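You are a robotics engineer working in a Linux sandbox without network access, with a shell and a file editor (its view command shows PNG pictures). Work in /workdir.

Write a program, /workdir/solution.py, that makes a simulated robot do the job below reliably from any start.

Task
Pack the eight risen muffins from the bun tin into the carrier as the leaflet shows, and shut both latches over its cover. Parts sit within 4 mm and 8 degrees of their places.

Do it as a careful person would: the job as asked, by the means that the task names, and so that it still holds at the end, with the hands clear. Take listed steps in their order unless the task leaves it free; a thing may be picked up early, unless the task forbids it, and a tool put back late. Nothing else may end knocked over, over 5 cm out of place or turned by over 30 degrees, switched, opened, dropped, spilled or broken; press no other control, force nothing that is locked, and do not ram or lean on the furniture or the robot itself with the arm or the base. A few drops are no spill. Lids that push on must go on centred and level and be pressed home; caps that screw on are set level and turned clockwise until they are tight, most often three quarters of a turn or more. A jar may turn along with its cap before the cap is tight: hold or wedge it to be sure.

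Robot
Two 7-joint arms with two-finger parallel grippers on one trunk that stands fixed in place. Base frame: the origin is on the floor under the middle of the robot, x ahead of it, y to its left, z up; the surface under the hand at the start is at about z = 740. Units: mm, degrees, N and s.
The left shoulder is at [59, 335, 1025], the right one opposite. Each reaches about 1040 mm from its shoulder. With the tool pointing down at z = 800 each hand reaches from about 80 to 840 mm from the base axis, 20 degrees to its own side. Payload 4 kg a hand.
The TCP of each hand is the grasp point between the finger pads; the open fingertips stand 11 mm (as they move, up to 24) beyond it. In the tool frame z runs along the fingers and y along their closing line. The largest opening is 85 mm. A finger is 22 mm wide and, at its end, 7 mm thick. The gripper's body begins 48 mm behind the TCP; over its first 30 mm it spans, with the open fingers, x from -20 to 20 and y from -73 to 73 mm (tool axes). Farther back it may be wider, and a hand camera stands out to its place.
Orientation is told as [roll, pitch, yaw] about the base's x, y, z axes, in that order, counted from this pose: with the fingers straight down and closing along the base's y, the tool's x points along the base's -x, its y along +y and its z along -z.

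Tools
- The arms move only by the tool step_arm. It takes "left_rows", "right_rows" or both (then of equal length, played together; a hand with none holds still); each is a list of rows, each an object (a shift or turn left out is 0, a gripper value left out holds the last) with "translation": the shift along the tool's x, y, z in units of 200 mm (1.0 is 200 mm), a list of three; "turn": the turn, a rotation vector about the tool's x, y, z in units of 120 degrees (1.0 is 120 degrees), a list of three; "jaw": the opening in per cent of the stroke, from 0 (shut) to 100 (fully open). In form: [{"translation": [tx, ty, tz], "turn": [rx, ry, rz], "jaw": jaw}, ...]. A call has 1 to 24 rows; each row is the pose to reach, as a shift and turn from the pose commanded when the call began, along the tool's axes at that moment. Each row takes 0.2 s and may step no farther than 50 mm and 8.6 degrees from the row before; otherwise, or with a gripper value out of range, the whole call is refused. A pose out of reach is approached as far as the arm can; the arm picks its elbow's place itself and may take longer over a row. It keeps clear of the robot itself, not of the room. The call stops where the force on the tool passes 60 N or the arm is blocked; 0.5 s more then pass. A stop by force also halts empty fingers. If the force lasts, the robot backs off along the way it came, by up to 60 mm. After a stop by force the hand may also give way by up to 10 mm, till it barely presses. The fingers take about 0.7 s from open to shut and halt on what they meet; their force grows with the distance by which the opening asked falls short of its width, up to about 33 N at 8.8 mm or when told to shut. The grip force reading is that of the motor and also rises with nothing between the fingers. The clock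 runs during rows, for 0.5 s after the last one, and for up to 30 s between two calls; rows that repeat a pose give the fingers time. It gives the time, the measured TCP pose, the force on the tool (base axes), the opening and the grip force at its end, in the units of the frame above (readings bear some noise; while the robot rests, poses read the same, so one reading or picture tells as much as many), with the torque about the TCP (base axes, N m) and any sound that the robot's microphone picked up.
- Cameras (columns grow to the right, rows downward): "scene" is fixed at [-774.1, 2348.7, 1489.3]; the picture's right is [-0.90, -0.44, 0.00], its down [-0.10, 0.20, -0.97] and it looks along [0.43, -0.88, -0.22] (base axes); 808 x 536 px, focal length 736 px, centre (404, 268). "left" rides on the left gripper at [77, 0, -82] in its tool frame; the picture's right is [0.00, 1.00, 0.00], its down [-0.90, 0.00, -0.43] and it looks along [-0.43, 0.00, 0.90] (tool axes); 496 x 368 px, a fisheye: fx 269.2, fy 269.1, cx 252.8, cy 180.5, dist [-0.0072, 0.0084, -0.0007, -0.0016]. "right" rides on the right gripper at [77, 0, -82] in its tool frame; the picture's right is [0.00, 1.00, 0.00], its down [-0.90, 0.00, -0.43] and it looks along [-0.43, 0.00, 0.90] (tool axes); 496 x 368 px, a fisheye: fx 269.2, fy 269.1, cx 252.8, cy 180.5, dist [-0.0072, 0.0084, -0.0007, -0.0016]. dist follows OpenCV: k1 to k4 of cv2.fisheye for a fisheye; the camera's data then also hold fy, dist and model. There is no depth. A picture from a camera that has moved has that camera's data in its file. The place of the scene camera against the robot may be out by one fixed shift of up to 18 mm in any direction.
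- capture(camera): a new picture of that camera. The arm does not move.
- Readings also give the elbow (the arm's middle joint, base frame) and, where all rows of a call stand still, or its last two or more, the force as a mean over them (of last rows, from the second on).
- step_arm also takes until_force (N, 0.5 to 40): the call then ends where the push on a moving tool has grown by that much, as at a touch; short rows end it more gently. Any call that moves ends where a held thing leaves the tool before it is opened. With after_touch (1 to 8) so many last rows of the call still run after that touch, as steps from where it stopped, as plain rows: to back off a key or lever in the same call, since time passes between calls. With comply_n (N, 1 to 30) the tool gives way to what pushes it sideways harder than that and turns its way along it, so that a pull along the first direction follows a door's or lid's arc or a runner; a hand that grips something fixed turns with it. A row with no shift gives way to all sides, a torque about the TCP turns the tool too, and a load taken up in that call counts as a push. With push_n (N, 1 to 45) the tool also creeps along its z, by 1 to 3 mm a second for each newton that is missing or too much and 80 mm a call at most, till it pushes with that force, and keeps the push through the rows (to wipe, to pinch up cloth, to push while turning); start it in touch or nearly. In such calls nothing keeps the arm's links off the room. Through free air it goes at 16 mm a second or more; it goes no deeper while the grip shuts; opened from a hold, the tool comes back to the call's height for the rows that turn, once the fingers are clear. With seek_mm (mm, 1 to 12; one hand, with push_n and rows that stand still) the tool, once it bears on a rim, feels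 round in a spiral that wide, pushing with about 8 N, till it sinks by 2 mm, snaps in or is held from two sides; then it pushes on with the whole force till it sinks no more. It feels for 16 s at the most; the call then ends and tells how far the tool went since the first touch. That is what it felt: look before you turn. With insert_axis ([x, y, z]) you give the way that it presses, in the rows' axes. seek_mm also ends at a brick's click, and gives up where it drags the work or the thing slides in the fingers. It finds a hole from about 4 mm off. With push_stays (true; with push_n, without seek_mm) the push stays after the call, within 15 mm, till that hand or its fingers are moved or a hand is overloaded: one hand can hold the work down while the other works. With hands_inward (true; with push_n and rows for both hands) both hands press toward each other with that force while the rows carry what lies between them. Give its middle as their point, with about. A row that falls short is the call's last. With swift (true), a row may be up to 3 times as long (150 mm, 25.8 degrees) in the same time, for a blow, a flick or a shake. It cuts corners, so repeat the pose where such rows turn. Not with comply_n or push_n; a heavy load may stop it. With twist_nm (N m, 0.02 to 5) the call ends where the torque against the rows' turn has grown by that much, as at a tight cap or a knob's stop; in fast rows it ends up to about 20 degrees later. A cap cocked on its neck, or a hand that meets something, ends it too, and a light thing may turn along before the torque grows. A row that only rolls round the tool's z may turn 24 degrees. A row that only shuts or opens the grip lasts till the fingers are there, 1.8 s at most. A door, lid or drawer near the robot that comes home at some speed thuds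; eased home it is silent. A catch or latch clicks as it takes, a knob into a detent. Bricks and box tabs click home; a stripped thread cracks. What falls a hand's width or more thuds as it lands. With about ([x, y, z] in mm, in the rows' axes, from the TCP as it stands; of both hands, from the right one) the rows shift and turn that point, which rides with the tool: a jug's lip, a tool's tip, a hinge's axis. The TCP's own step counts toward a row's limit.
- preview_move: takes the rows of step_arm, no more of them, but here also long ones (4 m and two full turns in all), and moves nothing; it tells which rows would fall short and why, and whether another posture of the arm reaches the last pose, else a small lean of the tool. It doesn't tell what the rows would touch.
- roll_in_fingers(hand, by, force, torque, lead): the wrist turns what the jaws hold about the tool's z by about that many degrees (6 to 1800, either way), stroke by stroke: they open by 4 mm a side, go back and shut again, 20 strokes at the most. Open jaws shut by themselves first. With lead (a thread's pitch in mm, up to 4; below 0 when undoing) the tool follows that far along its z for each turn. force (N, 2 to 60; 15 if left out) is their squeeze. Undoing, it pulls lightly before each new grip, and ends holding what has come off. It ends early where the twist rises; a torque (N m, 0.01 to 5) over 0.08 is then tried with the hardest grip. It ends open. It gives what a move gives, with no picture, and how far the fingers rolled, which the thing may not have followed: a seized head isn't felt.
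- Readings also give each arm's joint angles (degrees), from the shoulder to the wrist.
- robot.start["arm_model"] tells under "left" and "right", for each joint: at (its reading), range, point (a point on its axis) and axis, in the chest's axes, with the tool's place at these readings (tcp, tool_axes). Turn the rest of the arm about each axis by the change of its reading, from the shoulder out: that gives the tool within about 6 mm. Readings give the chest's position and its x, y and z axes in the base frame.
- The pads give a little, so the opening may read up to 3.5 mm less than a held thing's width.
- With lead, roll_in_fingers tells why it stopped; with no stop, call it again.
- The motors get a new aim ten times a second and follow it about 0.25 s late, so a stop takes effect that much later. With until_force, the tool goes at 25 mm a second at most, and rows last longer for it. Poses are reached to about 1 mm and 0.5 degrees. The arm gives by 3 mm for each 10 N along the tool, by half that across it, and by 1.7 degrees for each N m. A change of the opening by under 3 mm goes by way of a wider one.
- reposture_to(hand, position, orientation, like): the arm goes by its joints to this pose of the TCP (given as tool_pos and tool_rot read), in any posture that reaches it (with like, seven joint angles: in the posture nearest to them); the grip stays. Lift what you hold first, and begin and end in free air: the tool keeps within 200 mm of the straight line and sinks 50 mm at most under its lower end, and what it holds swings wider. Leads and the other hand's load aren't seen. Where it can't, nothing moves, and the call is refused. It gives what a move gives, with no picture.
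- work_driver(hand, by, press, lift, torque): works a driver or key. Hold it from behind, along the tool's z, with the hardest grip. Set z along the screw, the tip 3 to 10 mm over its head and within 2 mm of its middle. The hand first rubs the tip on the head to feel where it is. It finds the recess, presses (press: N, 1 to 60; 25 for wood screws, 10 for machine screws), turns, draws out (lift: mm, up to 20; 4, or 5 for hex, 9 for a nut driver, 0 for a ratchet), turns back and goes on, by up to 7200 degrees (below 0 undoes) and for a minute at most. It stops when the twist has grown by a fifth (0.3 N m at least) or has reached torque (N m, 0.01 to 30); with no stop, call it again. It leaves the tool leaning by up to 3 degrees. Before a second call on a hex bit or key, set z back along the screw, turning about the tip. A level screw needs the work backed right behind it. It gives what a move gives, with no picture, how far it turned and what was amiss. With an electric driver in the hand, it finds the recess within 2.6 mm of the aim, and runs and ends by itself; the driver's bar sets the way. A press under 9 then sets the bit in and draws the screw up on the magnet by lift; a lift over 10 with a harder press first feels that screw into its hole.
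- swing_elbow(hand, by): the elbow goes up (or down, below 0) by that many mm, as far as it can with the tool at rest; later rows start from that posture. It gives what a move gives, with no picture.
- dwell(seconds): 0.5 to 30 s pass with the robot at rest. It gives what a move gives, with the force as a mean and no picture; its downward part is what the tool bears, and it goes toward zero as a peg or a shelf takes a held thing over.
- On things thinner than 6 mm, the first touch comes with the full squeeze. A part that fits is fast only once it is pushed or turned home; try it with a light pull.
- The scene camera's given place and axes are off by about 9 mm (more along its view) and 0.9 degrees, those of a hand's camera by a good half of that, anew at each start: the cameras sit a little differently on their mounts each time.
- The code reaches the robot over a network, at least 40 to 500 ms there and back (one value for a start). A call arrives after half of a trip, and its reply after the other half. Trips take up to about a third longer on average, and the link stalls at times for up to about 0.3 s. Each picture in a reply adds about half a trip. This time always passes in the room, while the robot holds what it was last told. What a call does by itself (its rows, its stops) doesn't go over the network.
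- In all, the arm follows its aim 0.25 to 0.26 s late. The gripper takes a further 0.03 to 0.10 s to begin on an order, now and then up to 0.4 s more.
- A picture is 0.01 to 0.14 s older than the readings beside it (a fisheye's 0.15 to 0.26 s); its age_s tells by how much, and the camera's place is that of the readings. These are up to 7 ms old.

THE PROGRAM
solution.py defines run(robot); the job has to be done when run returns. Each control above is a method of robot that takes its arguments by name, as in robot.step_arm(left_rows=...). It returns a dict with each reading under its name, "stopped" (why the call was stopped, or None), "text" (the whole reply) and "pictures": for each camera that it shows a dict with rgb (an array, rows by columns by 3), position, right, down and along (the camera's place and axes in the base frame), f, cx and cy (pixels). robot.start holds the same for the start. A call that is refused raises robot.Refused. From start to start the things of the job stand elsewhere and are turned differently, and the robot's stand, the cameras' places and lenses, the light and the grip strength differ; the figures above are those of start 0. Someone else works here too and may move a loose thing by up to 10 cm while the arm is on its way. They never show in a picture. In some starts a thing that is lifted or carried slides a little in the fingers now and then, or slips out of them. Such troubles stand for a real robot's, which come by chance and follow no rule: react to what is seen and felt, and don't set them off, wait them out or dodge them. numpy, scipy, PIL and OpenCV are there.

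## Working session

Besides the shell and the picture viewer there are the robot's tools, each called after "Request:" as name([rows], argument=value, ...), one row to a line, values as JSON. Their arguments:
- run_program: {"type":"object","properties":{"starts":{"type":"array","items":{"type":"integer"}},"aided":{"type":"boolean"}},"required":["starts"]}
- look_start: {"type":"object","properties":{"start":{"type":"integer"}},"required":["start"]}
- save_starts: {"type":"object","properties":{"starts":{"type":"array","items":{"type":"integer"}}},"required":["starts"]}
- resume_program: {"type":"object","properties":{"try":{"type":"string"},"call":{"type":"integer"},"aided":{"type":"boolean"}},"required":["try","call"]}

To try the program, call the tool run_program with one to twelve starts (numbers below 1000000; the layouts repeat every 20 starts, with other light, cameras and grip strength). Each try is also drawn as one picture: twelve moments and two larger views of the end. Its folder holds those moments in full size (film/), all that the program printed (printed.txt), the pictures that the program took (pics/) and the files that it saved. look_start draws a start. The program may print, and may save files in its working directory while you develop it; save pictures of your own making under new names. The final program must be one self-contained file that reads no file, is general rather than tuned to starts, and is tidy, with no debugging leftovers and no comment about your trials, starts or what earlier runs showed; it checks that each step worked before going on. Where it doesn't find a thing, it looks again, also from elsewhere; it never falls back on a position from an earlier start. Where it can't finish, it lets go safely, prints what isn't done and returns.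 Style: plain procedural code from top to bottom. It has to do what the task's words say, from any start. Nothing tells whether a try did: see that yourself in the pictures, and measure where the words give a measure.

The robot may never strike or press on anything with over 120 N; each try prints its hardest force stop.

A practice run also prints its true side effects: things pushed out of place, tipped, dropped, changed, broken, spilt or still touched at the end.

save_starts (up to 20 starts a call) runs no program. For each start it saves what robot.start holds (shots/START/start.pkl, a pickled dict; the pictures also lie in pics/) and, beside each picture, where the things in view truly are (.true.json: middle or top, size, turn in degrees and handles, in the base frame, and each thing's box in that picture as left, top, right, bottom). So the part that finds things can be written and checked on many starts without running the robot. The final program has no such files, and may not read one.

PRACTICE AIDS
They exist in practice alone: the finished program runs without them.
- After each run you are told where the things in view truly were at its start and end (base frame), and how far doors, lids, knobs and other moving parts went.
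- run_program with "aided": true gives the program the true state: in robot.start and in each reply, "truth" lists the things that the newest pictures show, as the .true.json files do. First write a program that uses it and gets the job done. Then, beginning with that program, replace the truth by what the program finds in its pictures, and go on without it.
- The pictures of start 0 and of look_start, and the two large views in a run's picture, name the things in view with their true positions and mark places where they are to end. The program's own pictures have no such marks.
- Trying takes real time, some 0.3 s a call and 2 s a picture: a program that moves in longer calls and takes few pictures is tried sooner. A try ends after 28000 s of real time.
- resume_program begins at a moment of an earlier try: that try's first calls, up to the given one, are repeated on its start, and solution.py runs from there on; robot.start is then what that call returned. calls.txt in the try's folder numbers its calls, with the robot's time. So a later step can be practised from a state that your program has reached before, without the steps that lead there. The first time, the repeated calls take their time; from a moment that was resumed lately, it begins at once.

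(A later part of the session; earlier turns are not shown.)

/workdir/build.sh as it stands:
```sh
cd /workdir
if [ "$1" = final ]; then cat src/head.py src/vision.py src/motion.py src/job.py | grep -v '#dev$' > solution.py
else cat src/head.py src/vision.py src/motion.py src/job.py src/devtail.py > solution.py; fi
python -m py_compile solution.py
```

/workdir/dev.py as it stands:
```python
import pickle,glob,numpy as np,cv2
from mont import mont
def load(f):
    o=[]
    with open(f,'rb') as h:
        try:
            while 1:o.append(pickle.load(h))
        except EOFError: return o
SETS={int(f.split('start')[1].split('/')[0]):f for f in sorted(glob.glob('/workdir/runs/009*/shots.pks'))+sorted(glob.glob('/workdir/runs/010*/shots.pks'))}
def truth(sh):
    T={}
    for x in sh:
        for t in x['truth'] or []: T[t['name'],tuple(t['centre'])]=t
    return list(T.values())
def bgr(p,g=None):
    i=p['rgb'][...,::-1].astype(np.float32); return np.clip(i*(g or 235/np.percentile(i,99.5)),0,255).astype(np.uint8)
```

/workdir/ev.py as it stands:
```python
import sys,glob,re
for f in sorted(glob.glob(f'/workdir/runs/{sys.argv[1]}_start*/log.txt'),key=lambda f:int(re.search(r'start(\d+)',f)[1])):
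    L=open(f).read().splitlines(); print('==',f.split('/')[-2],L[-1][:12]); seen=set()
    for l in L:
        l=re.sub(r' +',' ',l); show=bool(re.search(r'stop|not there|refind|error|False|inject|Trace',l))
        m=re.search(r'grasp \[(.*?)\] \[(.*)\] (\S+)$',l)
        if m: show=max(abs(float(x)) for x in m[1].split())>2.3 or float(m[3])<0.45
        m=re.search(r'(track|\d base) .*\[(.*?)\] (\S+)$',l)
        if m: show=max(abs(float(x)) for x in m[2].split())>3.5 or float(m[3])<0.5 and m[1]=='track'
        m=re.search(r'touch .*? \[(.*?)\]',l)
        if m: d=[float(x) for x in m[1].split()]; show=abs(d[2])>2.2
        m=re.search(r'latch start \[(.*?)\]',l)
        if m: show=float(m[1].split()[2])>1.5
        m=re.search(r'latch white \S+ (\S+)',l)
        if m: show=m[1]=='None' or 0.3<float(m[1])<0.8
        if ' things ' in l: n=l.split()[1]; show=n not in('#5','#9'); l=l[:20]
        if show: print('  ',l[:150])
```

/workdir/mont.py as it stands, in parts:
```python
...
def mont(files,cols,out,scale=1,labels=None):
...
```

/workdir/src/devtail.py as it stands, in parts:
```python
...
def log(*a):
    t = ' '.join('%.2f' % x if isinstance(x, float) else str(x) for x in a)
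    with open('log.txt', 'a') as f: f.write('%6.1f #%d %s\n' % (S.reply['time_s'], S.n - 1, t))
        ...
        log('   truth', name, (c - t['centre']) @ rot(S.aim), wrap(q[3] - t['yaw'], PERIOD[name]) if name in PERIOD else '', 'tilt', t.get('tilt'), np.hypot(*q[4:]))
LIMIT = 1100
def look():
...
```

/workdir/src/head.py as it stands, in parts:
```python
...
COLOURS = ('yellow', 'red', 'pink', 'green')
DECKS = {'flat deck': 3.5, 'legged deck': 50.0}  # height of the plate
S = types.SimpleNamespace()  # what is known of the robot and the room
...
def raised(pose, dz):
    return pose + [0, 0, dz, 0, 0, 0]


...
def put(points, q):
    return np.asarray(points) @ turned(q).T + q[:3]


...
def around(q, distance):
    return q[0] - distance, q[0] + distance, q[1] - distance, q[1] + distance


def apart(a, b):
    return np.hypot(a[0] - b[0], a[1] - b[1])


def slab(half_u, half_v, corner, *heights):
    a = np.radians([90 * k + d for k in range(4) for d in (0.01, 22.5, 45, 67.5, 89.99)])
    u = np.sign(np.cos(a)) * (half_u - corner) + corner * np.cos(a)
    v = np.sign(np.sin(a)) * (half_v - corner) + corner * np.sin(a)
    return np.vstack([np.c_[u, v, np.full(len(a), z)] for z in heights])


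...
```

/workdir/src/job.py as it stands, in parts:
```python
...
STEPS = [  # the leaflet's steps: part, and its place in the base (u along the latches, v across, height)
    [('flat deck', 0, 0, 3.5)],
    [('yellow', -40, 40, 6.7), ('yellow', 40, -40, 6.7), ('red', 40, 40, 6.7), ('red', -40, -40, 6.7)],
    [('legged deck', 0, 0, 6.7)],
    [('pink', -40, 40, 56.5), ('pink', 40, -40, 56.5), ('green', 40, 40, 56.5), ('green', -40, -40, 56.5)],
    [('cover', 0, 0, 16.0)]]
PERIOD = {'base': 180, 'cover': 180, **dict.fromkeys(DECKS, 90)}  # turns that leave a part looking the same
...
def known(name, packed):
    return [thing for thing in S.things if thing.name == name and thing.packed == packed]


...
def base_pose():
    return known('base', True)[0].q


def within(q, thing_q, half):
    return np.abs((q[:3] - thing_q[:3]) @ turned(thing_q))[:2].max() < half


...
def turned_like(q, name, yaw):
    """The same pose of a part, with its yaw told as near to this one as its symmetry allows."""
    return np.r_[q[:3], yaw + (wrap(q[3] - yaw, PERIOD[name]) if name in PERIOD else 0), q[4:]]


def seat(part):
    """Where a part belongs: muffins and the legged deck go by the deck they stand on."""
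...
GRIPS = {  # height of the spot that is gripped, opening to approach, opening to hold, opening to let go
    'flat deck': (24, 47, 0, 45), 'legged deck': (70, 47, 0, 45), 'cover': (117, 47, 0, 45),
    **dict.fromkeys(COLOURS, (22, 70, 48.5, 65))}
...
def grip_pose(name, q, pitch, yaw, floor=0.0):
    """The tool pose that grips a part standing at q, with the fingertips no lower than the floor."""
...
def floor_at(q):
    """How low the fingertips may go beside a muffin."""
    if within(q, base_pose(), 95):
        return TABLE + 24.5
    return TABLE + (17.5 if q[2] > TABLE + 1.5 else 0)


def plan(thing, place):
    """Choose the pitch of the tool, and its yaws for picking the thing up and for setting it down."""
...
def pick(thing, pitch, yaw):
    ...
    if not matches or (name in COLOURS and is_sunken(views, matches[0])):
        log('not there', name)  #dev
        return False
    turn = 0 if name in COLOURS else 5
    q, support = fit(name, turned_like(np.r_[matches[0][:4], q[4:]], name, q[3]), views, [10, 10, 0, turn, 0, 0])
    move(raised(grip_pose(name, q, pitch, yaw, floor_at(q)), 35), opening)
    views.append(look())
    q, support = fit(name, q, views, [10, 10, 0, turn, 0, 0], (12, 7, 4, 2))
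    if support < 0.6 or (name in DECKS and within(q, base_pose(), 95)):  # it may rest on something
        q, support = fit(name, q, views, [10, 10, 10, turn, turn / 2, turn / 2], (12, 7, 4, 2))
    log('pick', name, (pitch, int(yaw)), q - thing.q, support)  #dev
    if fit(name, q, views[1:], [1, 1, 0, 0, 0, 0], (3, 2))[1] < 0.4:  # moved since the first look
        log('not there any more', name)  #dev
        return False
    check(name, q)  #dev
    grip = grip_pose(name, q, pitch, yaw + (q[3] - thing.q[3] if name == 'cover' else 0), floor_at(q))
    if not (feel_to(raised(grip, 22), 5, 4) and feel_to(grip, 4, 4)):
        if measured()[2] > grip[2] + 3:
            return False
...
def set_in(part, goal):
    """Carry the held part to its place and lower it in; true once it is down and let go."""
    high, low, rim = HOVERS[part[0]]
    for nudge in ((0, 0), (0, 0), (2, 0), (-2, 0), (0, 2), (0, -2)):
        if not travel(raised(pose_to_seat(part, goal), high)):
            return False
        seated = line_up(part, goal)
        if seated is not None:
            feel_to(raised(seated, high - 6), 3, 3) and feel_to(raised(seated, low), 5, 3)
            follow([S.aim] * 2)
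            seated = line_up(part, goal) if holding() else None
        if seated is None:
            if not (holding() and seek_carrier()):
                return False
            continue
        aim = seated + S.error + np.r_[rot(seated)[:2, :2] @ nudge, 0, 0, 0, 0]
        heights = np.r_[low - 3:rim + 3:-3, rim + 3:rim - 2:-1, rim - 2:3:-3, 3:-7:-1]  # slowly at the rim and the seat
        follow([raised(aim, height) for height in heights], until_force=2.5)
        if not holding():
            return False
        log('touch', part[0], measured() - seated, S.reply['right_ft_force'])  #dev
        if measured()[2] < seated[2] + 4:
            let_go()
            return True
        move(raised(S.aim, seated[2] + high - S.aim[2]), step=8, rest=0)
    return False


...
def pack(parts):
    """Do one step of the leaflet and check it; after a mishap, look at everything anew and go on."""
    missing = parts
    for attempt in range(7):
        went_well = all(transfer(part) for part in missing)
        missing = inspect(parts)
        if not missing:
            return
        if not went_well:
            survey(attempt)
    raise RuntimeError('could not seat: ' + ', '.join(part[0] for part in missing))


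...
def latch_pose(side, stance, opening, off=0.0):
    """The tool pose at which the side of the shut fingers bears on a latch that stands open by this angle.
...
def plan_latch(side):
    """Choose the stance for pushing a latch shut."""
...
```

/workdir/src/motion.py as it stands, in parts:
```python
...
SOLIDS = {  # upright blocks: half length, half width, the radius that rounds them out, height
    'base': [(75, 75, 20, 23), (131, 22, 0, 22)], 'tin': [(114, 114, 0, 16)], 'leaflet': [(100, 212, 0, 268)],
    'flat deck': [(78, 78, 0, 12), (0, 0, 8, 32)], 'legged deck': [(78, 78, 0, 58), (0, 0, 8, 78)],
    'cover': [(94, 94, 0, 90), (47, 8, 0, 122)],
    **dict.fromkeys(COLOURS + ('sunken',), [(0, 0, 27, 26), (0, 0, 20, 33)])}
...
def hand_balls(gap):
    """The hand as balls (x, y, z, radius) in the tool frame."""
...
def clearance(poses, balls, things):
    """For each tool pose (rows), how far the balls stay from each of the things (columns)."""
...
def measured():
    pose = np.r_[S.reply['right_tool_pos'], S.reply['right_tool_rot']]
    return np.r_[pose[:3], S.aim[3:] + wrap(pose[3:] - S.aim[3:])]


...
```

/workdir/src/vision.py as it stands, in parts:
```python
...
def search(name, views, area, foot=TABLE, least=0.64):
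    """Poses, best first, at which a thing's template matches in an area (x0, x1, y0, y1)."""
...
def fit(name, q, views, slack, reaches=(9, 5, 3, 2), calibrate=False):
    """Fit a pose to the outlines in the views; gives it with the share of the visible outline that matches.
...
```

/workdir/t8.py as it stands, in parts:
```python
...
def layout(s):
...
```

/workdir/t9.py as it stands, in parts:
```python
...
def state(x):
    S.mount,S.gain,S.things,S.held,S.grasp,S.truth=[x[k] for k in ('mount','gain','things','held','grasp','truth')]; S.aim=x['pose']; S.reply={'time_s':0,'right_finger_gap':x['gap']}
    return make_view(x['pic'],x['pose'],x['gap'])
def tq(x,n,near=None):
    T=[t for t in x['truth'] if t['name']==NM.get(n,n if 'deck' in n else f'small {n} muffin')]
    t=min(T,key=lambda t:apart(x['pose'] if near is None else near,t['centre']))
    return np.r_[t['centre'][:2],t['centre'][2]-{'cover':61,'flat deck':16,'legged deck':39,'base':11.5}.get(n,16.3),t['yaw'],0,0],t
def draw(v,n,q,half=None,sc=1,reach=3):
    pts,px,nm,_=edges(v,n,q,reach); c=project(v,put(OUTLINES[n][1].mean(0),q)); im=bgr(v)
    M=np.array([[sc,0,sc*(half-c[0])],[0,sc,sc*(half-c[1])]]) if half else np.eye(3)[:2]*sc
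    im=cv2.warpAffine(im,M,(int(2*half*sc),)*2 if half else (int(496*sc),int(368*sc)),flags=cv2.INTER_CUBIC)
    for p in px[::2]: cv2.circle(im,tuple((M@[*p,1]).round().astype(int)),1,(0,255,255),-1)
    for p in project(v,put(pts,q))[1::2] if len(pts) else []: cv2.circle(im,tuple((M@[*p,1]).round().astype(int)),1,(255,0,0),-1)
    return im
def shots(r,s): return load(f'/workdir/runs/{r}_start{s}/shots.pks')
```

```bash
cd /workdir && python ev.py 019 | cut -c1-130 | grep -v things | head -80; grep -h "truth" runs/019_start*/log.txt | grep -v "tilt None" | awk '{ for(i=1;i<=NF;i++) if($i=="tilt" && $(i+1)>4) print }' | head -20
```

```text
== 019_start2  928.7 #133 
    98.0 #11 inject drop flat deck [-0.2 0.1 37.7 -0.2 0.1 0. ]
    169.0 #22 grasp [0.7 0. 4.9] [-0.7 0.1 -0.1] 0.88
    234.7 #32 grasp [ 0.9 0.3 -3. ] [0. 0. 0.] 0.77
    241.7 #33 touch yellow [ 0.4 -0.3 4.7 0.1 -0. 0.1] [-0.1, 0.2, 0.2]
    252.3 #35 touch yellow [-0.4 0.2 4.8 -0.4 -0.2 -0. ] [-0.1, -0.3, 0.7]
    262.4 #37 touch yellow [ 2.2 1.1 8.9 0.1 -0. 0.1] [0.0, -0.3, -0.1]
    273.0 #39 touch yellow [-2.2 -1. 4.8 -0.4 -0.1 -0. ] [-0.3, -0.9, 0.6]
    283.8 #41 touch yellow [ 1. -1.8 4.5 0.1 -0. 0.1] [0.1, 0.0, 0.7]
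    294.1 #43 touch yellow [-0.8 1.7 8.1 0.1 0.1 0.1] [0.1, -0.1, 0.3]
    379.4 #54 grasp [ 0.8 -0.1 -3.2] [0. 0. 0.] 0.82
    386.4 #55 touch yellow [-0.1 0.4 3.9 0.4 0. 0.1] [0.3, 0.4, 0.0]
    404.3 #57 inject drop red [-0.2 -0. 34.4 -0.3 0.2 0.2]
    535.9 #77 inject drop legged deck [ 0.3 0.1 61.7 0.2 0. 0.2]
    638.3 #93 inject drop pink [-0.2 -0.1 81.2 0.1 -0.1 0. ]
== 019_start5  962.0 #123 
    98.5 #11 inject drop flat deck [-0. -0.4 75.5 0.2 0.1 -0.1]
    218.9 #28 grasp [-0. 0. -0.5] [0. 0. 0.] 0.35
    223.8 #29 grasp [-0.1 -0. -3.1] [0. 0. 0.] 0.39
    227.0 #29 touch yellow [ 0.9 0.1 6.2 -0. 0.1 -0. ] [-0.2, 0.7, -0.8]
    230.9 #30 grasp [-0. -0. -1.6] [0. 0. 0.] 0.38
    236.0 #31 grasp [-0. -0.1 -0.5] [0. 0. 0.] 0.36
    239.0 #31 touch yellow [ 0.4 -0.4 6.4 -0. 0.1 -0. ] [-0.6, -0.3, 0.1]
    243.1 #32 grasp [-0. -0.1 -0.8] [0. 0. 0.] 0.39
    248.2 #33 grasp [-0. -0.1 -0.4] [0. 0. 0.] 0.36
    251.1 #33 touch yellow [ 1.6 -0.7 6.7 -0. 0.1 -0. ] [-0.2, 0.7, -0.2]
    255.0 #34 grasp [-0.1 0. -2.1] [0. 0. 0.] 0.30
    259.9 #35 grasp [-0. -0.3 -0.3] [0. 0. 0.] 0.36
    262.7 #35 touch yellow [-1.8 0.8 7.9 -0. 0.1 -0. ] [0.8, 0.4, 0.5]
    266.6 #36 grasp [ 0. -0.1 -0.4] [0. 0. 0.] 0.35
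    271.4 #37 grasp [ 0. -0.2 0.3] [0. 0. 0.] 0.36
    274.4 #37 touch yellow [-0.2 -1.7 7.1 -0. -0.3 0.1] [-0.9, -0.1, 0.6]
    278.3 #38 grasp [-0. -0.1 -0.7] [0. 0. 0.] 0.35
    282.9 #39 grasp [ 0. -0.1 -0.1] [0. 0. 0.] 0.33
    286.3 #39 touch yellow [0.1 1.5 3.8 0.1 0.1 0.1] [0.0, 0.5, 0.7]
    340.0 #45 inject drop red [ -6.8 -30.2 51.7 -0.1 -0.1 -2.2]
    453.0 #60 grasp [ 0.1 0. -2.4] [0. 0. 0.] 0.53
    458.3 #61 grasp [ 0.1 0. -3.1] [0. 0. 0.] 0.57
    460.8 #61 touch red [ 0.7 -0.4 9.5 0. 0.1 -0. ] [0.4, 0.5, 0.1]
    472.8 #63 touch red [-0.8 0.3 3.2 -0. 0.1 -0. ] [0.1, -1.1, 0.4]
    505.4 #67 inject drop legged deck [-7.8 28.5 61.7 0.1 0.2 3.8]
    619.1 #83 inject drop pink [ 0. -0.2 40.1 -0.3 0. -0.2]
== 019_start6  905.5 #131 
    93.7 #11 inject drop flat deck [-0.3 -0. 75.5 0. -0.2 0.1]
    153.9 #21 not there any more flat deck
    306.5 #45 inject drop red [-0. -0.1 51.7 -0.2 -0.2 0.3]
    438.2 #65 inject drop legged deck [-4.8 31.2 61.7 0.2 0. -0.5]
    538.7 #81 inject drop pink [ 0.1 0.2 83.6 -0.1 0.3 -0.2]
    724.8 #109 stop stopped in row 7 (right hand): the held thing left the tool; the commanded pose is now the measured one [ 364.
    800.2 #121 touch cover [ 0.7 0.2 2.5 0.1 0. -0.3] [0.7, 0.4, -1.9]
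== 019_start9  936.3 #111 
    107.5 #11 inject drop flat deck [-0.5 -0. 75.5 -0.1 -0.1 0. ]
    303.5 #35 inject drop red [25.7 -7.3 54.7 0. 0. -4.4]
    454.6 #55 inject drop legged deck [-0.5 0.2 61.7 -0.2 0. -0.2]
    579.5 #71 inject drop pink [ 0.3 0.2 62.4 0.1 0.1 0.1]
== 019_start13  826.4 #111 
    92.7 #11 inject drop flat deck [-0.3 -0. 37.5 0.1 0. -0.2]
    260.9 #35 inject drop red [ 0.8 -0.5 51.7 -0.1 -0.1 -0.2]
    406.5 #55 inject drop legged deck [-5.3 24.6 61.7 -0.1 0.2 7.7]
    515.5 #71 inject drop pink [-0.2 0.2 83.7 0.2 0. 0. ]
== 019_start17  896.4 #121 
    96.2 #11 inject drop flat deck [ 0.9 1. 75.5 0. 0.2 0. ]
    161.6 #21 not there any more flat deck
    329.4 #45 inject drop red [ -9.7 -16.7 54.7 0. 0.2 -7.7]
    473.0 #65 inject drop legged deck [ 2.5 1.1 41.1 -0.2 0.1 0. ]
    544.6 #76 grasp [-0.2 0.4 4. ] [ 4.3 -0.3 0.3] 0.90
    579.2 #81 inject drop pink [ 1. -0.6 41.6 0.1 0. -0.1]
    788.4 #110 grasp [ 0.9 -0.1 5.7] [0. 0. 0.] 0.91
 234.7 #32    truth yellow [ 0.9  0.6 -2.1]  tilt 6 0.09
 239.0 #33    truth yellow [ 0.7  0.6 -1.9]  tilt 6 0.09
 245.3 #34    truth yellow [ 0.7  0.7 -2.7]  tilt 6 0.09
 249.5 #35    truth yellow [ 1.2  0.6 -1.8]  tilt 6 0.09
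 255.9 #36    truth yellow [ 1.1  1.2 -1.8]  tilt 6 0.09
 259.9 #37    truth yellow [ 0.5  0.2 -2.3]  tilt 6 0.09
 265.9 #38    truth yellow [ 0.7  0.6 -2.4]  tilt 7 0.09
 270.2 #39    truth yellow [ 1.1  1.2 -2.1]  tilt 7 0.09
 276.6 #40    truth yellow [ 0.8  0.2 -1.5]  tilt 6 0.09
 281.0 #41    truth yellow [ 0.5  1.  -2. ]  tilt 6 0.14
 287.4 #42    truth yellow [ 0.6  0.9 -2.6]  tilt 6 0.14
 291.7 #43    truth yellow [ 0.6  0.5 -2. ]  tilt 7 0.38
 707.5 #104    truth pink [-0.3  1.1 -0.8]  tilt 6 0.14
 711.6 #105    truth pink [ 0.3  0.7 -0.2]  tilt 6 0.14
 796.1 #117    truth green [-0.3 -0.6  0.1]  tilt 5 0.14
 218.9 #28    truth yellow [ 0.5 -0.4  2.1]  tilt 8 0.10
 223.8 #29    truth yellow [ 0.2 -1.  -1.1]  tilt 8 0.10
 230.9 #30    truth yellow [ 1.1 -0.8 -0.2]  tilt 8 0.10
 236.0 #31    truth yellow [ 0.9 -0.2 -0.5]  tilt 8 0.10
 243.1 #32    truth yellow [ 0.7 -1.1 -1.1]  tilt 8 0.10
```

```bash
cd /workdir && sed -n '/ 2[0-4][0-9]\.[0-9] #/p' runs/019_start2/log.txt | cut -c1-140 | head -24; echo; sed -n '/ 2[0-2][0-9]\.[0-9] #/p' runs/019_start5/log.txt | cut -c1-140; grep -h -B8 "touch red \[ 0.7 -0.4  9.5" runs/019_start5/log.txt | cut -c1-140; cat > t13.py <<'EOF'
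exec(open('t9.py').read())
ims=[]
for s,idx in ((2,(30,31,32,33)),(5,(26,27,28,29))):
    X=shots('019',s)
    for i in idx:
        v=state(X[i]); ims.append(bgr(v))
mont(ims,4,'v/a.png',0.9)
EOF
python t13.py
```

```text
 205.9 #28 grasp [0.1 0.1 0.1] [0. 0. 0.] 0.74
 205.9 #28    truth yellow [-0.6  0.   0.5]  tilt 0 0.22
 205.9 #28 track base [ 0.2 -0.1  0. ] 0.91
 209.8 #29 grasp [-0.  -0.   0.2] [0. 0. 0.] 0.70
 209.8 #29    truth yellow [-0.2  0.3 -0.2]  tilt 0 0.32
 209.8 #29 track base [-0.1 -0.2 -0. ] 0.91
 213.4 #29 touch yellow [ 0.4 -0.1  0.3  0.1 -0.1 -0.1] [0.3, 1.4, 1.0]
 225.2 #31 pick yellow (20, -120) [2.4 3.2 0.  0.  0.  0. ] 1.00
 225.2 #31    truth yellow [ 0.5  0.2 -0.3]  tilt 0 0.00
 234.7 #32 grasp [ 0.9  0.3 -3. ] [0. 0. 0.] 0.77
 234.7 #32    truth yellow [ 0.9  0.6 -2.1]  tilt 6 0.09
 234.7 #32 track base [ 0.1 -0.   0. ] 0.88
 239.0 #33 grasp [-0.2  0.1  0.7] [0. 0. 0.] 0.77
 239.0 #33    truth yellow [ 0.7  0.6 -1.9]  tilt 6 0.09
 239.0 #33 track base [ 0.1  0.2 -0. ] 0.87
 241.7 #33 touch yellow [ 0.4 -0.3  4.7  0.1 -0.   0.1] [-0.1, 0.2, 0.2]
 245.3 #34 grasp [-0.1  0.1  0.2] [0. 0. 0.] 0.71
 245.3 #34    truth yellow [ 0.7  0.7 -2.7]  tilt 6 0.09
 245.3 #34 track base [-0.1  0.1  0. ] 0.88
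 249.5 #35 grasp [-0.1  0.   0.1] [0. 0. 0.] 0.79
 249.5 #35    truth yellow [ 1.2  0.6 -1.8]  tilt 6 0.09
 249.5 #35 track base [-0.  -0.3  0. ] 0.88

 209.2 #27 pick yellow (0, -135) [0.1 2.2 0.  0.  0.  0. ] 0.97
 209.2 #27    truth yellow [ 0.2 -0.  -0.5]  tilt 0 0.00
 218.9 #28 grasp [-0.   0.  -0.5] [0. 0. 0.] 0.35
 218.9 #28    truth yellow [ 0.5 -0.4  2.1]  tilt 8 0.10
 218.9 #28 track base [-0.4 -0.3 -0.1] 0.84
 223.8 #29 grasp [-0.1 -0.  -3.1] [0. 0. 0.] 0.39
 223.8 #29    truth yellow [ 0.2 -1.  -1.1]  tilt 8 0.10
 223.8 #29 track base [-0.1 -0.2 -0. ] 0.57
 227.0 #29 touch yellow [ 0.9  0.1  6.2 -0.   0.1 -0. ] [-0.2, 0.7, -0.8]
 442.3 #59 pick red (5, -60) [ 1.3 -0.1  0.   0.   0.   0. ] 0.79
 442.3 #59    truth red [ 0.7  0.8 -0.4]  tilt 0 0.00
 453.0 #60 grasp [ 0.1  0.  -2.4] [0. 0. 0.] 0.53
 453.0 #60    truth red [ 0.6 -0.2  0.8]  tilt 3 0.14
 453.0 #60 track base [ 0.4 -0.  -0. ] 0.92
 458.3 #61 grasp [ 0.1  0.  -3.1] [0. 0. 0.] 0.57
 458.3 #61    truth red [ 1.3 -0.2 -2.2]  tilt 3 0.00
 458.3 #61 track base [ 0.2 -0.2 -0. ] 0.79
 460.8 #61 touch red [ 0.7 -0.4  9.5  0.   0.1 -0. ] [0.4, 0.5, 0.1]
```

View /workdir/v/a.png

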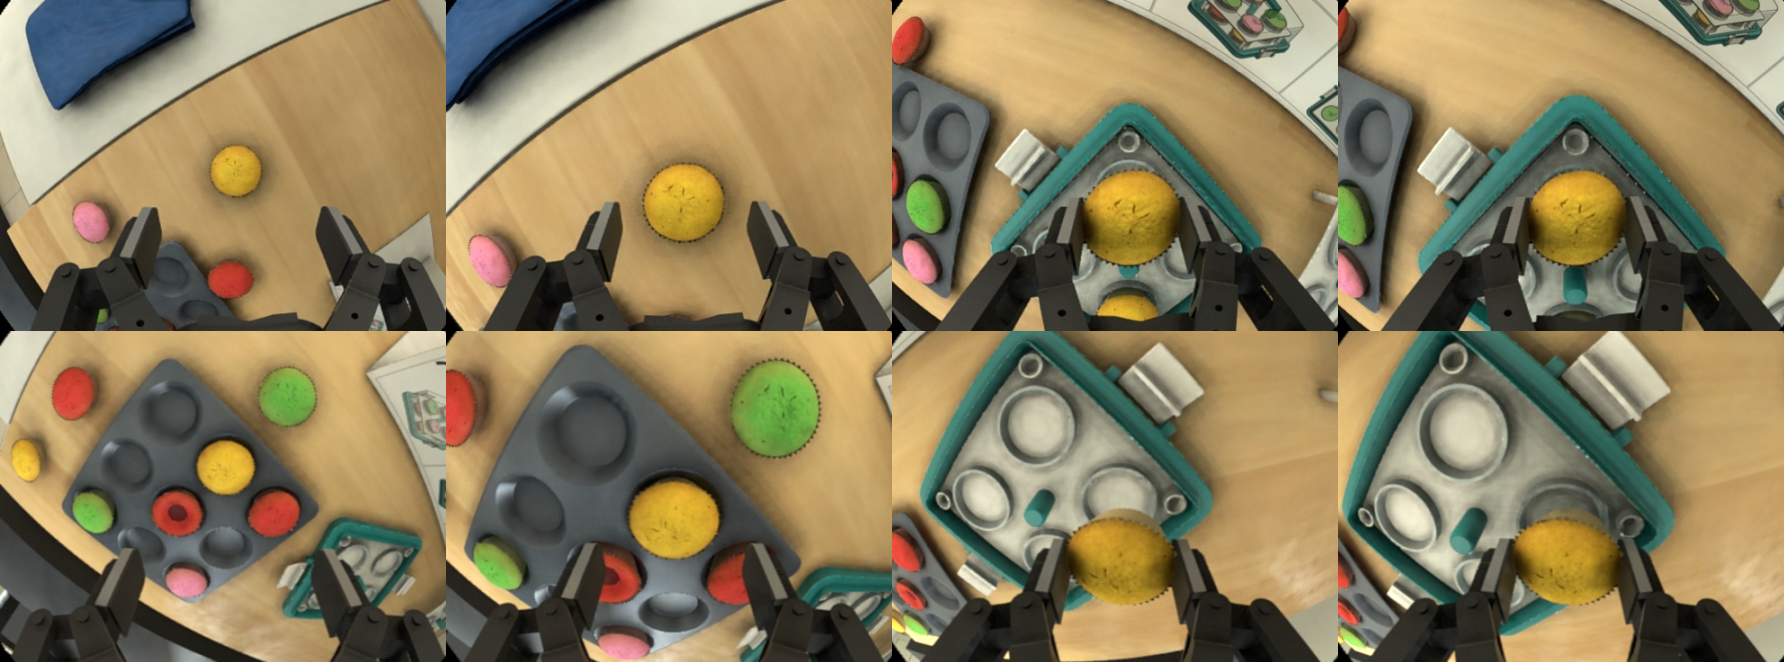

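```bash
cd /workdir && cat > t14.py <<'EOF'
import glob,re,numpy as np,sys
T={};I={};G={}
for f in sorted(sum([glob.glob(f'runs/{r}_start*/log.txt') for r in sys.argv[1:]],[])):
    name=None
    for l in open(f):
        l=re.sub(r' +',' ',l)
        m=re.search(r'pick (\w+( deck)?)',l)
        if m: name=m[1]; first=True
        m=re.search(r'touch (\w+( deck)?) \[(.*?)\]',l)
        if m and first: T.setdefault(m[1],[]).append(float(m[3].split()[2])); first=False
        m=re.search(r'inspect (\w+) \[(.*?)\] (\S+) True',l)
        if m: I.setdefault(m[1],[]).append([float(x) for x in m[2].split()[:3]])
        m=re.search(r'grasp \[(.*?)\] \[(.*)\] (\S+)$',l)
        if m: G.setdefault(name,[]).append([float(x) for x in m[1].split()]+[float(m[3])])
np.set_printoptions(precision=1,suppress=True,linewidth=200)
P=[0,2,10,50,90,98,100]
for k,v in T.items(): print('touch',k,len(v),np.percentile(v,P))
for k,v in I.items(): v=np.array(v); print('inspect',k,len(v),'z',np.percentile(v[:,2],P),'xy',np.percentile(np.hypot(v[:,0],v[:,1]),P))
for k,v in G.items(): v=np.array(v); print('grasp',k,len(v),'z',np.percentile(v[:,2],P),'sup',np.percentile(v[:,3]*10,P))
EOF
python t14.py 015 016 017 018 019
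```

```text
touch flat deck 40 [0.  0.  0.2 0.6 1.  1.4 1.6]
touch yellow 81 [-2.7 -0.   0.1  0.3  0.6  4.2  6.2]
touch red 80 [-0.1 -0.   0.1  0.3  0.5  1.   9.5]
touch legged deck 41 [-0.8 -0.8 -0.6 -0.1  0.4  1.6  5.3]
touch pink 80 [-3.7 -0.8 -0.7 -0.5  1.   2.2  2.3]
touch green 80 [-0.9 -0.8 -0.7 -0.5  0.   1.3  3.6]
touch cover 40 [0.1 0.1 0.2 0.6 2.3 2.7 2.9]
inspect yellow 93 z [-2.8 -2.1 -1.4 -0.6  0.1  0.4  1.3] xy [0.1 0.1 0.3 0.8 1.7 2.1 3. ]
inspect red 80 z [-1.9 -1.1 -0.5  0.4  1.2  1.7  2.8] xy [0.1 0.1 0.3 1.1 1.8 2.8 3.4]
inspect pink 83 z [-3.1 -2.9 -2.5 -1.6 -0.4  0.2  0.6] xy [0.1 0.2 0.3 0.6 1.4 1.7 2.6]
inspect green 80 z [-2.7 -2.1 -1.5 -0.2  0.9  1.4  1.6] xy [0.1 0.1 0.3 0.7 1.3 1.5 2. ]
inspect cover 40 z [-2.7 -2.5 -1.8 -1.   0.3  1.8  2.2] xy [0.1 0.2 0.3 0.8 1.7 2.1 2.3]
grasp flat deck 86 z [-0.8 -0.5 -0.3 -0.   0.5  1.4  4.9] sup [4.1 5.2 6.7 8.4 8.9 9.  9.4]
grasp yellow 188 z [-3.2 -2.2 -1.   0.   0.8  1.3  3.1] sup [3.  3.5 5.7 7.5 8.6 9.4 9.8]
grasp red 162 z [-3.1 -1.7 -0.6  0.4  1.3  1.7  2.1] sup [4.9 5.3 6.3 7.6 8.6 9.  9.3]
grasp legged deck 90 z [-0.4 -0.3 -0.2  0.3  0.9  5.   5.2] sup [7.3 7.5 8.6 9.2 9.7 9.8 9.8]
grasp pink 160 z [-2.5 -1.7 -1.2 -0.2  0.9  1.5  2.8] sup [2.3 3.7 5.2 7.1 8.4 9.  9.4]
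grasp green 166 z [-2.8 -1.7 -0.9 -0.1  0.8  1.3  1.9] sup [5.5 5.9 6.7 8.2 8.9 9.5 9.6]
grasp cover 126 z [-2.2 -1.9 -1.4 -0.6  0.6  3.   7.1] sup [5.7 6.9 7.3 8.5 9.5 9.7 9.9]
```

```bash
cd /workdir && grep -B4 -A8 "held thing left" runs/019_start6/log.txt | cut -c1-230; grep -l "held thing left" runs/*/log.txt; grep -h "pick " runs/019_start6/log.txt | cut -c1-40
```

```text
 707.2 #107 inspect green [-0.2 -0.2  0.7  0.   0.   0. ] 0.94 True
 707.2 #107 inspect green [-0.5 -0.4 -0.3  0.   0.   0. ] 0.96 True
 717.7 #109 pick cover (0, -291) [-3.1 -5.3  1.  -1.5 -1.2  0.4] 0.46
 717.7 #109    truth cover [ 2.1 -0.1 -0.9] 0.53 tilt 0 1.25
 724.8 #109 stop stopped in row 7 (right hand): the held thing left the tool; the commanded pose is now the measured one [ 364.5 -704.7  980.7   -0.2    1.1 -292.6] [-73.8, 31.2, -38.0, 83.8, 20.8, 71.3, -79.3]
 739.9 #111 track legged deck [ 0.2 -0.1  0. ] 0.99
 739.9 #111 base [-0.1 -0.   0. ] 0.79
 739.9 #111 inspect rejects cover [ 488.4 -114.7  738.9   -1.7    0.     0. ] 0.22
 771.9 #117 things base(451,-196) flat(450,-196) yell(490,-237) yell(411,-155) red(491,-158) red(410,-234) legg(451,-197) pink(489,-239) pink(412,-157) gree(492,-159) gree(409,-236) leaf(610,-155) tin(370,65) cove(370,-711) sunk(3
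 780.0 #119 pick cover (0, -297) [-2.  -2.2  0.  -1.3  0.   0. ] 0.83
 780.0 #119    truth cover [ 0.2 -0.1  0. ] -0.32 tilt 0 0.00
 791.0 #120 grasp [ 0.3 -0.1  0.8] [0. 0. 0.] 0.96
 791.0 #120    truth cover [ 0.9 -0.2 -1.8] -0.22 tilt 0 0.36
runs/014_start0/log.txt
runs/015_start11/log.txt
runs/016_start34/log.txt
runs/019_start6/log.txt
  87.1 #11 pick flat deck (0, -192) [-0.
 153.9 #21 pick flat deck (0, -189) [-1.
 213.0 #31 pick flat deck (0, -189) [-0.
 248.3 #37 pick yellow (0, -120) [ 1.  -
 274.1 #41 pick yellow (0, -135) [-1.8 -
 300.7 #45 pick red (0, -135) [-2.1  1.5
 368.9 #55 pick red (0, -135) [0.6 1.5 0
 395.5 #59 pick red (0, -105) [ 1.4 -0.7
 431.7 #65 pick legged deck (0, -179) [ 
 497.6 #75 pick legged deck (0, -179) [-
 532.7 #81 pick pink (0, -120) [-0.5 -2.
 599.2 #91 pick pink (0, -105) [-1.2 -1.
 624.4 #95 pick pink (0, -135) [-1.1  1.
 650.4 #99 pick green (0, -105) [-0.1  1
 678.0 #103 pick green (0, -90) [-3.   2
 717.7 #109 pick cover (0, -291) [-3.1 -
 780.0 #119 pick cover (0, -297) [-2.  -
```

```bash
cd /workdir && grep -h "pick cover" runs/01[5-9]*/log.txt | awk '{print $NF}' | sort -n | tr '\n' ' '; echo; grep -h "pick" runs/01[5-9]*/log.txt | awk '$NF<0.7' | cut -c1-100; cat > t13.py <<'EOF'
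exec(open('t9.py').read())
ims=[]
X=shots('019',6)
for i in (108,109,118,119):
    v=state(X[i]); q,t=tq(X[i],'cover'); q2,s=fit('cover',q,[v],[2,2,0,2,0,0],(5,3,2)); print(i,q2-q,s); ims.append(draw(v,'cover',q2,100,2.2))
mont(ims,4,'v/a.png',1)
EOF
python t13.py
```

```text
0.46 0.50 0.80 0.80 0.81 0.81 0.81 0.82 0.82 0.82 0.82 0.83 0.83 0.83 0.83 0.83 0.83 0.84 0.84 0.84 0.84 0.84 0.84 0.84 0.84 0.85 0.85 0.85 0.85 0.85 0.85 0.87 0.87 0.87 0.88 0.88 0.88 0.90 0.90 0.91 0.91 0.91 0.91 0.92 0.94 0.97 0.97 0.98 
 230.5 #35 pick legged deck (0, -173) [ 0.9 -1.6  0.2 -0.8  0.2 -0.2] 0.53
  88.0 #11 pick flat deck (-5, -170) [-1.   0.1 -0.  -1.4 -0.1  0.1] 0.54
 189.2 #29 pick red (0, -90) [-0.5  3.5  0.   0.   0.   0. ] 0.68
 297.8 #45 pick pink (10, -90) [ 3.3 -0.3 -0.7  0.   0.   0. ] 0.50
 408.4 #59 pick cover (0, -246) [ 0.7 -0.1 -5.2 -0.5 -0.3 -1.3] 0.50
 143.3 #17 pick yellow (0, -105) [-1.7  3.2  0.8  0.   0.   0. ] 0.49
 301.9 #41 pick pink (5, -120) [1.5 1.8 0.8 0.  0.  0. ] 0.48
 369.9 #49 pick green (0, -150) [1.8 2.  1.1 0.  0.  0. ] 0.42
 128.6 #17 pick yellow (0, -180) [ 1.5  0.  -2.1  0.   0.   0. ] 0.49
  93.0 #11 pick flat deck (0, -179) [ 1.8  1.3  0.1 -2.6 -0.1  0.3] 0.54
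 161.6 #21 pick flat deck (0, -183) [-0.5  0.   0.2 -0.1  0.3 -0.2] 0.53
 153.9 #21 pick flat deck (0, -189) [-1.6  0.4  0.1 -0.3 -0.3 -0.2] 0.53
 717.7 #109 pick cover (0, -291) [-3.1 -5.3  1.  -1.5 -1.2  0.4] 0.46
108 [ 1.2 -1.3  0.   0.6  0.   0. ] 0.7956989247311828
109 [-0.4 -0.8  0.   0.6  0.   0. ] 0.8548387096774194
118 [ 0.2 -0.3  0.  -0.2  0.   0. ] 0.8010752688172043
119 [-0.1 -0.2  0.  -0.4  0.   0. ] 0.8763440860215054
```

View /workdir/v/a.png

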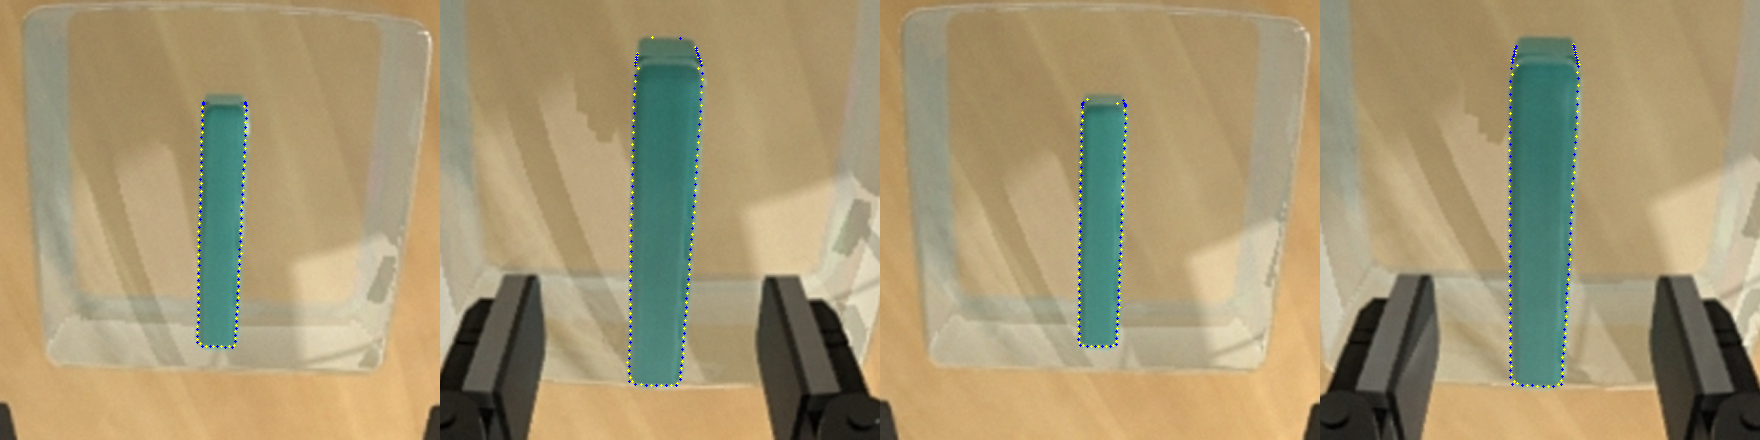

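```bash
cd /workdir && cat > t13.py <<'EOF'
exec(open('t9.py').read())
X=shots('019',6)
for i in (108,109):
    v=state(X[i]); q,t=tq(X[i],'cover'); print(i,q,X[i]['pose'],X[i]['pic'].get('age_s'),X[i]['time'])
v0,v1=state(X[108]),state(X[109])
th=[t for t in S.things if t.name=='cover'][0]; print(th.q)
m=search('cover',[v0],around(th.q,20),740,0.5); print(m)
q,s=fit('cover',turned_like(m[0],'cover',th.q[3]),[v0],[10,10,0,5,0,0]); print(q,s)
print(fit('cover',q,[v0,v1],[10,10,0,5,0,0],(12,7,4,2)))
print(fit('cover',q,[v1],[10,10,0,5,0,0],(12,7,4,2)))
print(fit('cover',tq(X[108],'cover')[0],[v0,v1],[10,10,0,5,0,0],(12,7,4,2)))
EOF
python t13.py; grep -l "pick cover (0, -246) \[ 0.7" runs/*/log.txt;  grep -h -A8 "pick cover (0, -246) \[ 0.7" runs/*/log.txt | cut -c1-120
```

```text
108 [ 365. -704.  740. -113.    0.    0.] [ 367.2 -701.7  980.3   -0.1    0.  -290.8] 0.183 715.9
109 [ 365. -704.  740. -113.    0.    0.] [ 366.8 -705.8  906.5   -0.1    0.1 -290.9] 0.168 717.7
[ 367. -702.  740.   69.    0.    0.]
[array([ 365., -707.,  740.,   69.,    0.,    0.])]
[ 366.2 -705.4  740.    67.6    0.     0. ] 0.8387096774193549
(array([ 364.7, -704.9,  740. ,   67.5,    0. ,    0. ]), 0.46774193548387094)
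(array([ 364.6, -704.9,  740. ,   67.6,    0. ,    0. ]), 0.8548387096774194)
(array([ 364.7, -704.8,  740. , -112.5,    0. ,    0. ]), 0.46774193548387094)
runs/017_start47/log.txt
 408.4 #59 pick cover (0, -246) [ 0.7 -0.1 -5.2 -0.5 -0.3 -1.3] 0.50
 408.4 #59 not there any more cover
 418.6 #61 track legged deck [ 0.1 -0.5  0. ] 0.99
 418.6 #61 base [-0.2  0.4 -0.1] 0.70
 418.6 #61 inspect rejects cover [ 422.9 -334.7  752.6   18.     0.     0. ] 0.19
 452.3 #67 things base(349,-271) flat(350,-271) yell(402,-296) yell(300,-246) red(376,-221) red(326,-321) legg(350,-271)
 462.8 #69 pick cover (0, -246) [ 0.8 -3.8  0.   0.5  0.   0. ] 0.85
 474.2 #70 grasp [0.2 0.1 0.5] [0. 0. 0.] 0.81
 474.2 #70   muffins show [1.0, 0.99, 0.9, 0.66]
```

```bash
cd /workdir && python - <<'EOF'
p='src/job.py'; s=open(p).read()
old=s[s.index("    if support < 0.6 or (name in DECKS and within(q, base_pose(), 95)):"):s.index("    log('pick', name")]
new='''    propped, better = fit(name, q, views, [10, 10, 10, turn, turn / 2, turn / 2], (12, 7, 4, 2))
    if better > max(support + 0.15, 0.6):  # it rests on something
        q = propped
        log('propped', name, q, support, better)  #dev
'''
s=s.replace(old,new)
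s=s.replace("        if measured()[2] < seated[2] + 4:","        if measured()[2] < seated[2] + (2.8 if part[0] in COLOURS else 4):")
s=s.replace("for attempt in range(7):","for attempt in range(10):")
open(p,'w').write(s)
EOF
sh build.sh; cat t8.py; grep -h "not there" runs/01[5-7]*/log.txt | wc -l
```

```text
import json,sys,time
from dev import *
exec(open('solution.py').read()); log=lambda *a:None
def layout(s):
    T={}
    for c in ['scene','left','right']:
        for t in json.load(open(f'shots/{s}/pics/000_{c}.true.json'))['things']: T[(t['name'],*(round(c/8) for c in t['centre'][:2]))]=t
    L=list(T.values())
    if s in SETS: L+=truth(load(SETS[s]))
    S.things=[]; S.held=None
    for t in L:
        n=t['name']; c=np.array(t['centre'][:2],float)
        if 'latch' in n: continue
        n={'carrier base':'base','carrier cover':'cover','bun tin':'tin','carrier leaflet':'leaflet','sunken muffin':'sunken'}.get(n,n.replace('small ','').replace(' muffin',''))
        if n not in SOLIDS: continue
        y=t['yaw']
        if n=='leaflet': y+=90; c=c-96*np.array([np.cos(np.radians(y)),np.sin(np.radians(y))])
        if any(o.name==n and apart(o.q,c)<20 for o in S.things): continue
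        add(n,np.r_[c,t['foot_top_z'][0],0 if n in COLOURS else y,0,0],n=='base')
if __name__=='__main__':
  for s in range(20):
    layout(s); o=''; t0=time.time()
    for parts in STEPS:
        for part in parts:
            L=known(part[0],False)
            if not L: o+=' ?'; continue
            th=min(L,key=lambda t:apart(t.q,base_pose())); pl=seat(part)
            p,a,b=plan(th,pl); others=[t for t in S.things if t is not th]
            g=clearance([grip_pose(th.name,th.q,p,a,floor_at(th.q))],hand_balls(GRIPS[th.name][1]),others)[0]
            o+=' %s%d/%.1f'%(part[0][0],p,S.cost)+('[%s%d]'%(others[g.argmin()].name[:3],g.min()) if g.min()<(8 if others[g.argmin()].name!='tin' else 1) else '')
            th.q=pl; th.packed=True
    for side in (1,-1):
        try:
            an=plan_latch(side); P=[latch_pose(side,an,k,o_) for k,o_ in ((65,6),(30,0),(0,0))]; O=[t for t in S.things if t.name in('leaflet','cover','tin')]
            o+=' L%s %d %.1f %s'%((*an[:2],an[3],'in' if P[2][4]>0 else 'out'),winding(P[0]),S.cost,clearance(P,hand_balls(0),O).min(0).round())
        except RuntimeError as e: o+=' '+str(e)
    print(s,o[o.index(' L'):],'%.1fs'%(time.time()-t0))
5
```

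```bash
cd /workdir && cat > t15.py <<'EOF'
exec(open('t8.py').read().split("if __name__")[0])
from multiprocessing import Pool
def foot(t):
    a,b,r,_=SOLIDS[t.name][0]; P=slab(a+r+.01,b+r+.01,r+.01,0)
    if t.name=='base': P=np.vstack([P,slab(131,22,1,0)])
    if t.name=='leaflet': P=P+[100,0,0]
    return put(P,t.q)[:,:2].astype(np.float32)
def overlap(a,b,m=12):
    A=cv2.convexHull(foot(a)); c=A.reshape(-1,2).mean(0); A=A.reshape(-1,2); A=(A+(A-c)/np.linalg.norm(A-c,axis=1)[:,None]*m).astype(np.float32)
    return cv2.intersectConvexConvex(A,cv2.convexHull(foot(b)))[0]>0
def one(k):
    s=k%20; rng=np.random.default_rng(k); layout(s)
    parts=[p for ps in STEPS for p in ps]; j=rng.integers(0,13); out=[]
    def mv(th):
        q0=th.q.copy()
        for _ in range(40):
            a=rng.uniform(0,6.28); d=rng.uniform(55,100); th.q=q0+[d*np.cos(a),d*np.sin(a),0,rng.uniform(-15,15)*(th.name in PERIOD),0,0]; th.q[2]=740
            if 215<th.q[0]<760 and -850<th.q[1]<400 and not any(overlap(th,o) for o in S.things if o is not th and not (o.packed and th.name=='base')): return True
        th.q=q0; return False
    if j>=11: mv(known('base',True)[0])
    for i,part in enumerate(parts):
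        L=known(part[0],False)
        if not L: continue
        th=min(L,key=lambda t:apart(t.q,base_pose())); pl=seat(part)
        if i==j: mv(th)
        if i==j or j>=11:
            try:
                p,a,b=plan(th,pl); others=[t for t in S.things if t is not th]
                g=clearance([grip_pose(th.name,th.q,p,a,floor_at(th.q))],hand_balls(GRIPS[th.name][1]),others)[0]
                g2=clearance([raised(grip_pose(th.name,pl,p,b),15)],hand_balls(GRIPS[th.name][3]),others)[0]
                bad=[(o.name,round(x)) for o,x in zip(others+others,np.r_[g,g2]) if x<(-1 if o.name=='tin' else 2)]
                if bad or p>40: out.append(f'{s} {j} {part[0]} {th.q[:2].round()} pitch {p} {bad}')
            except RuntimeError as e: out.append(f'{s} {j} FAIL {e} {th.q[:2].round()} base {base_pose()[:2].round()}')
        th.q=pl; th.packed=True
    if j>=11:
        for side in (1,-1):
            try:
                an=plan_latch(side); P=[latch_pose(side,an,k,o_) for k,o_ in ((65,6),(30,0),(0,0))]; O=[t for t in S.things if t.name in('leaflet','cover','tin')]
                c=clearance(P,hand_balls(0),O).min(0)
                if c.min()<0: out.append(f'{s} latch {base_pose()[:4].round()} {[(o.name,round(x)) for o,x in zip(O,c)]}')
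            except RuntimeError as e: out.append(f'{s} FAIL latch {base_pose()[:4].round()}')
    return out
if __name__=='__main__':
    with Pool(4) as P: R=P.map(one,range(520))
    print(sum(bool(r) for r in R),'of',len(R))
    for r in R:
        for l in r[:3]: print(l)
EOF
nproc; time OMP_NUM_THREADS=1 python t15.py | head -70
```

```text
2
4 of 520
7 latch [ 276. -245.  740.   20.] [('cover', -10), ('leaflet', 450), ('tin', 144)]
8 6 pink [759. 170.] pitch 45 [('leaflet', -5)]
12 3 red [748.  49.] pitch 25 [('leaflet', 2)]
18 latch [ 317. -249.  740. -161.] [('cover', -10), ('leaflet', 453), ('tin', 202)]
real	5m37.704s
user	10m46.487s
sys	0m6.192s
```

```bash
cd /workdir && sed -i 's/^LIMIT = 1100/LIMIT = 2000/' src/devtail.py && sh build.sh && cp solution.py sol_020.py && grep -c inject solution.py
```

```text
0
```

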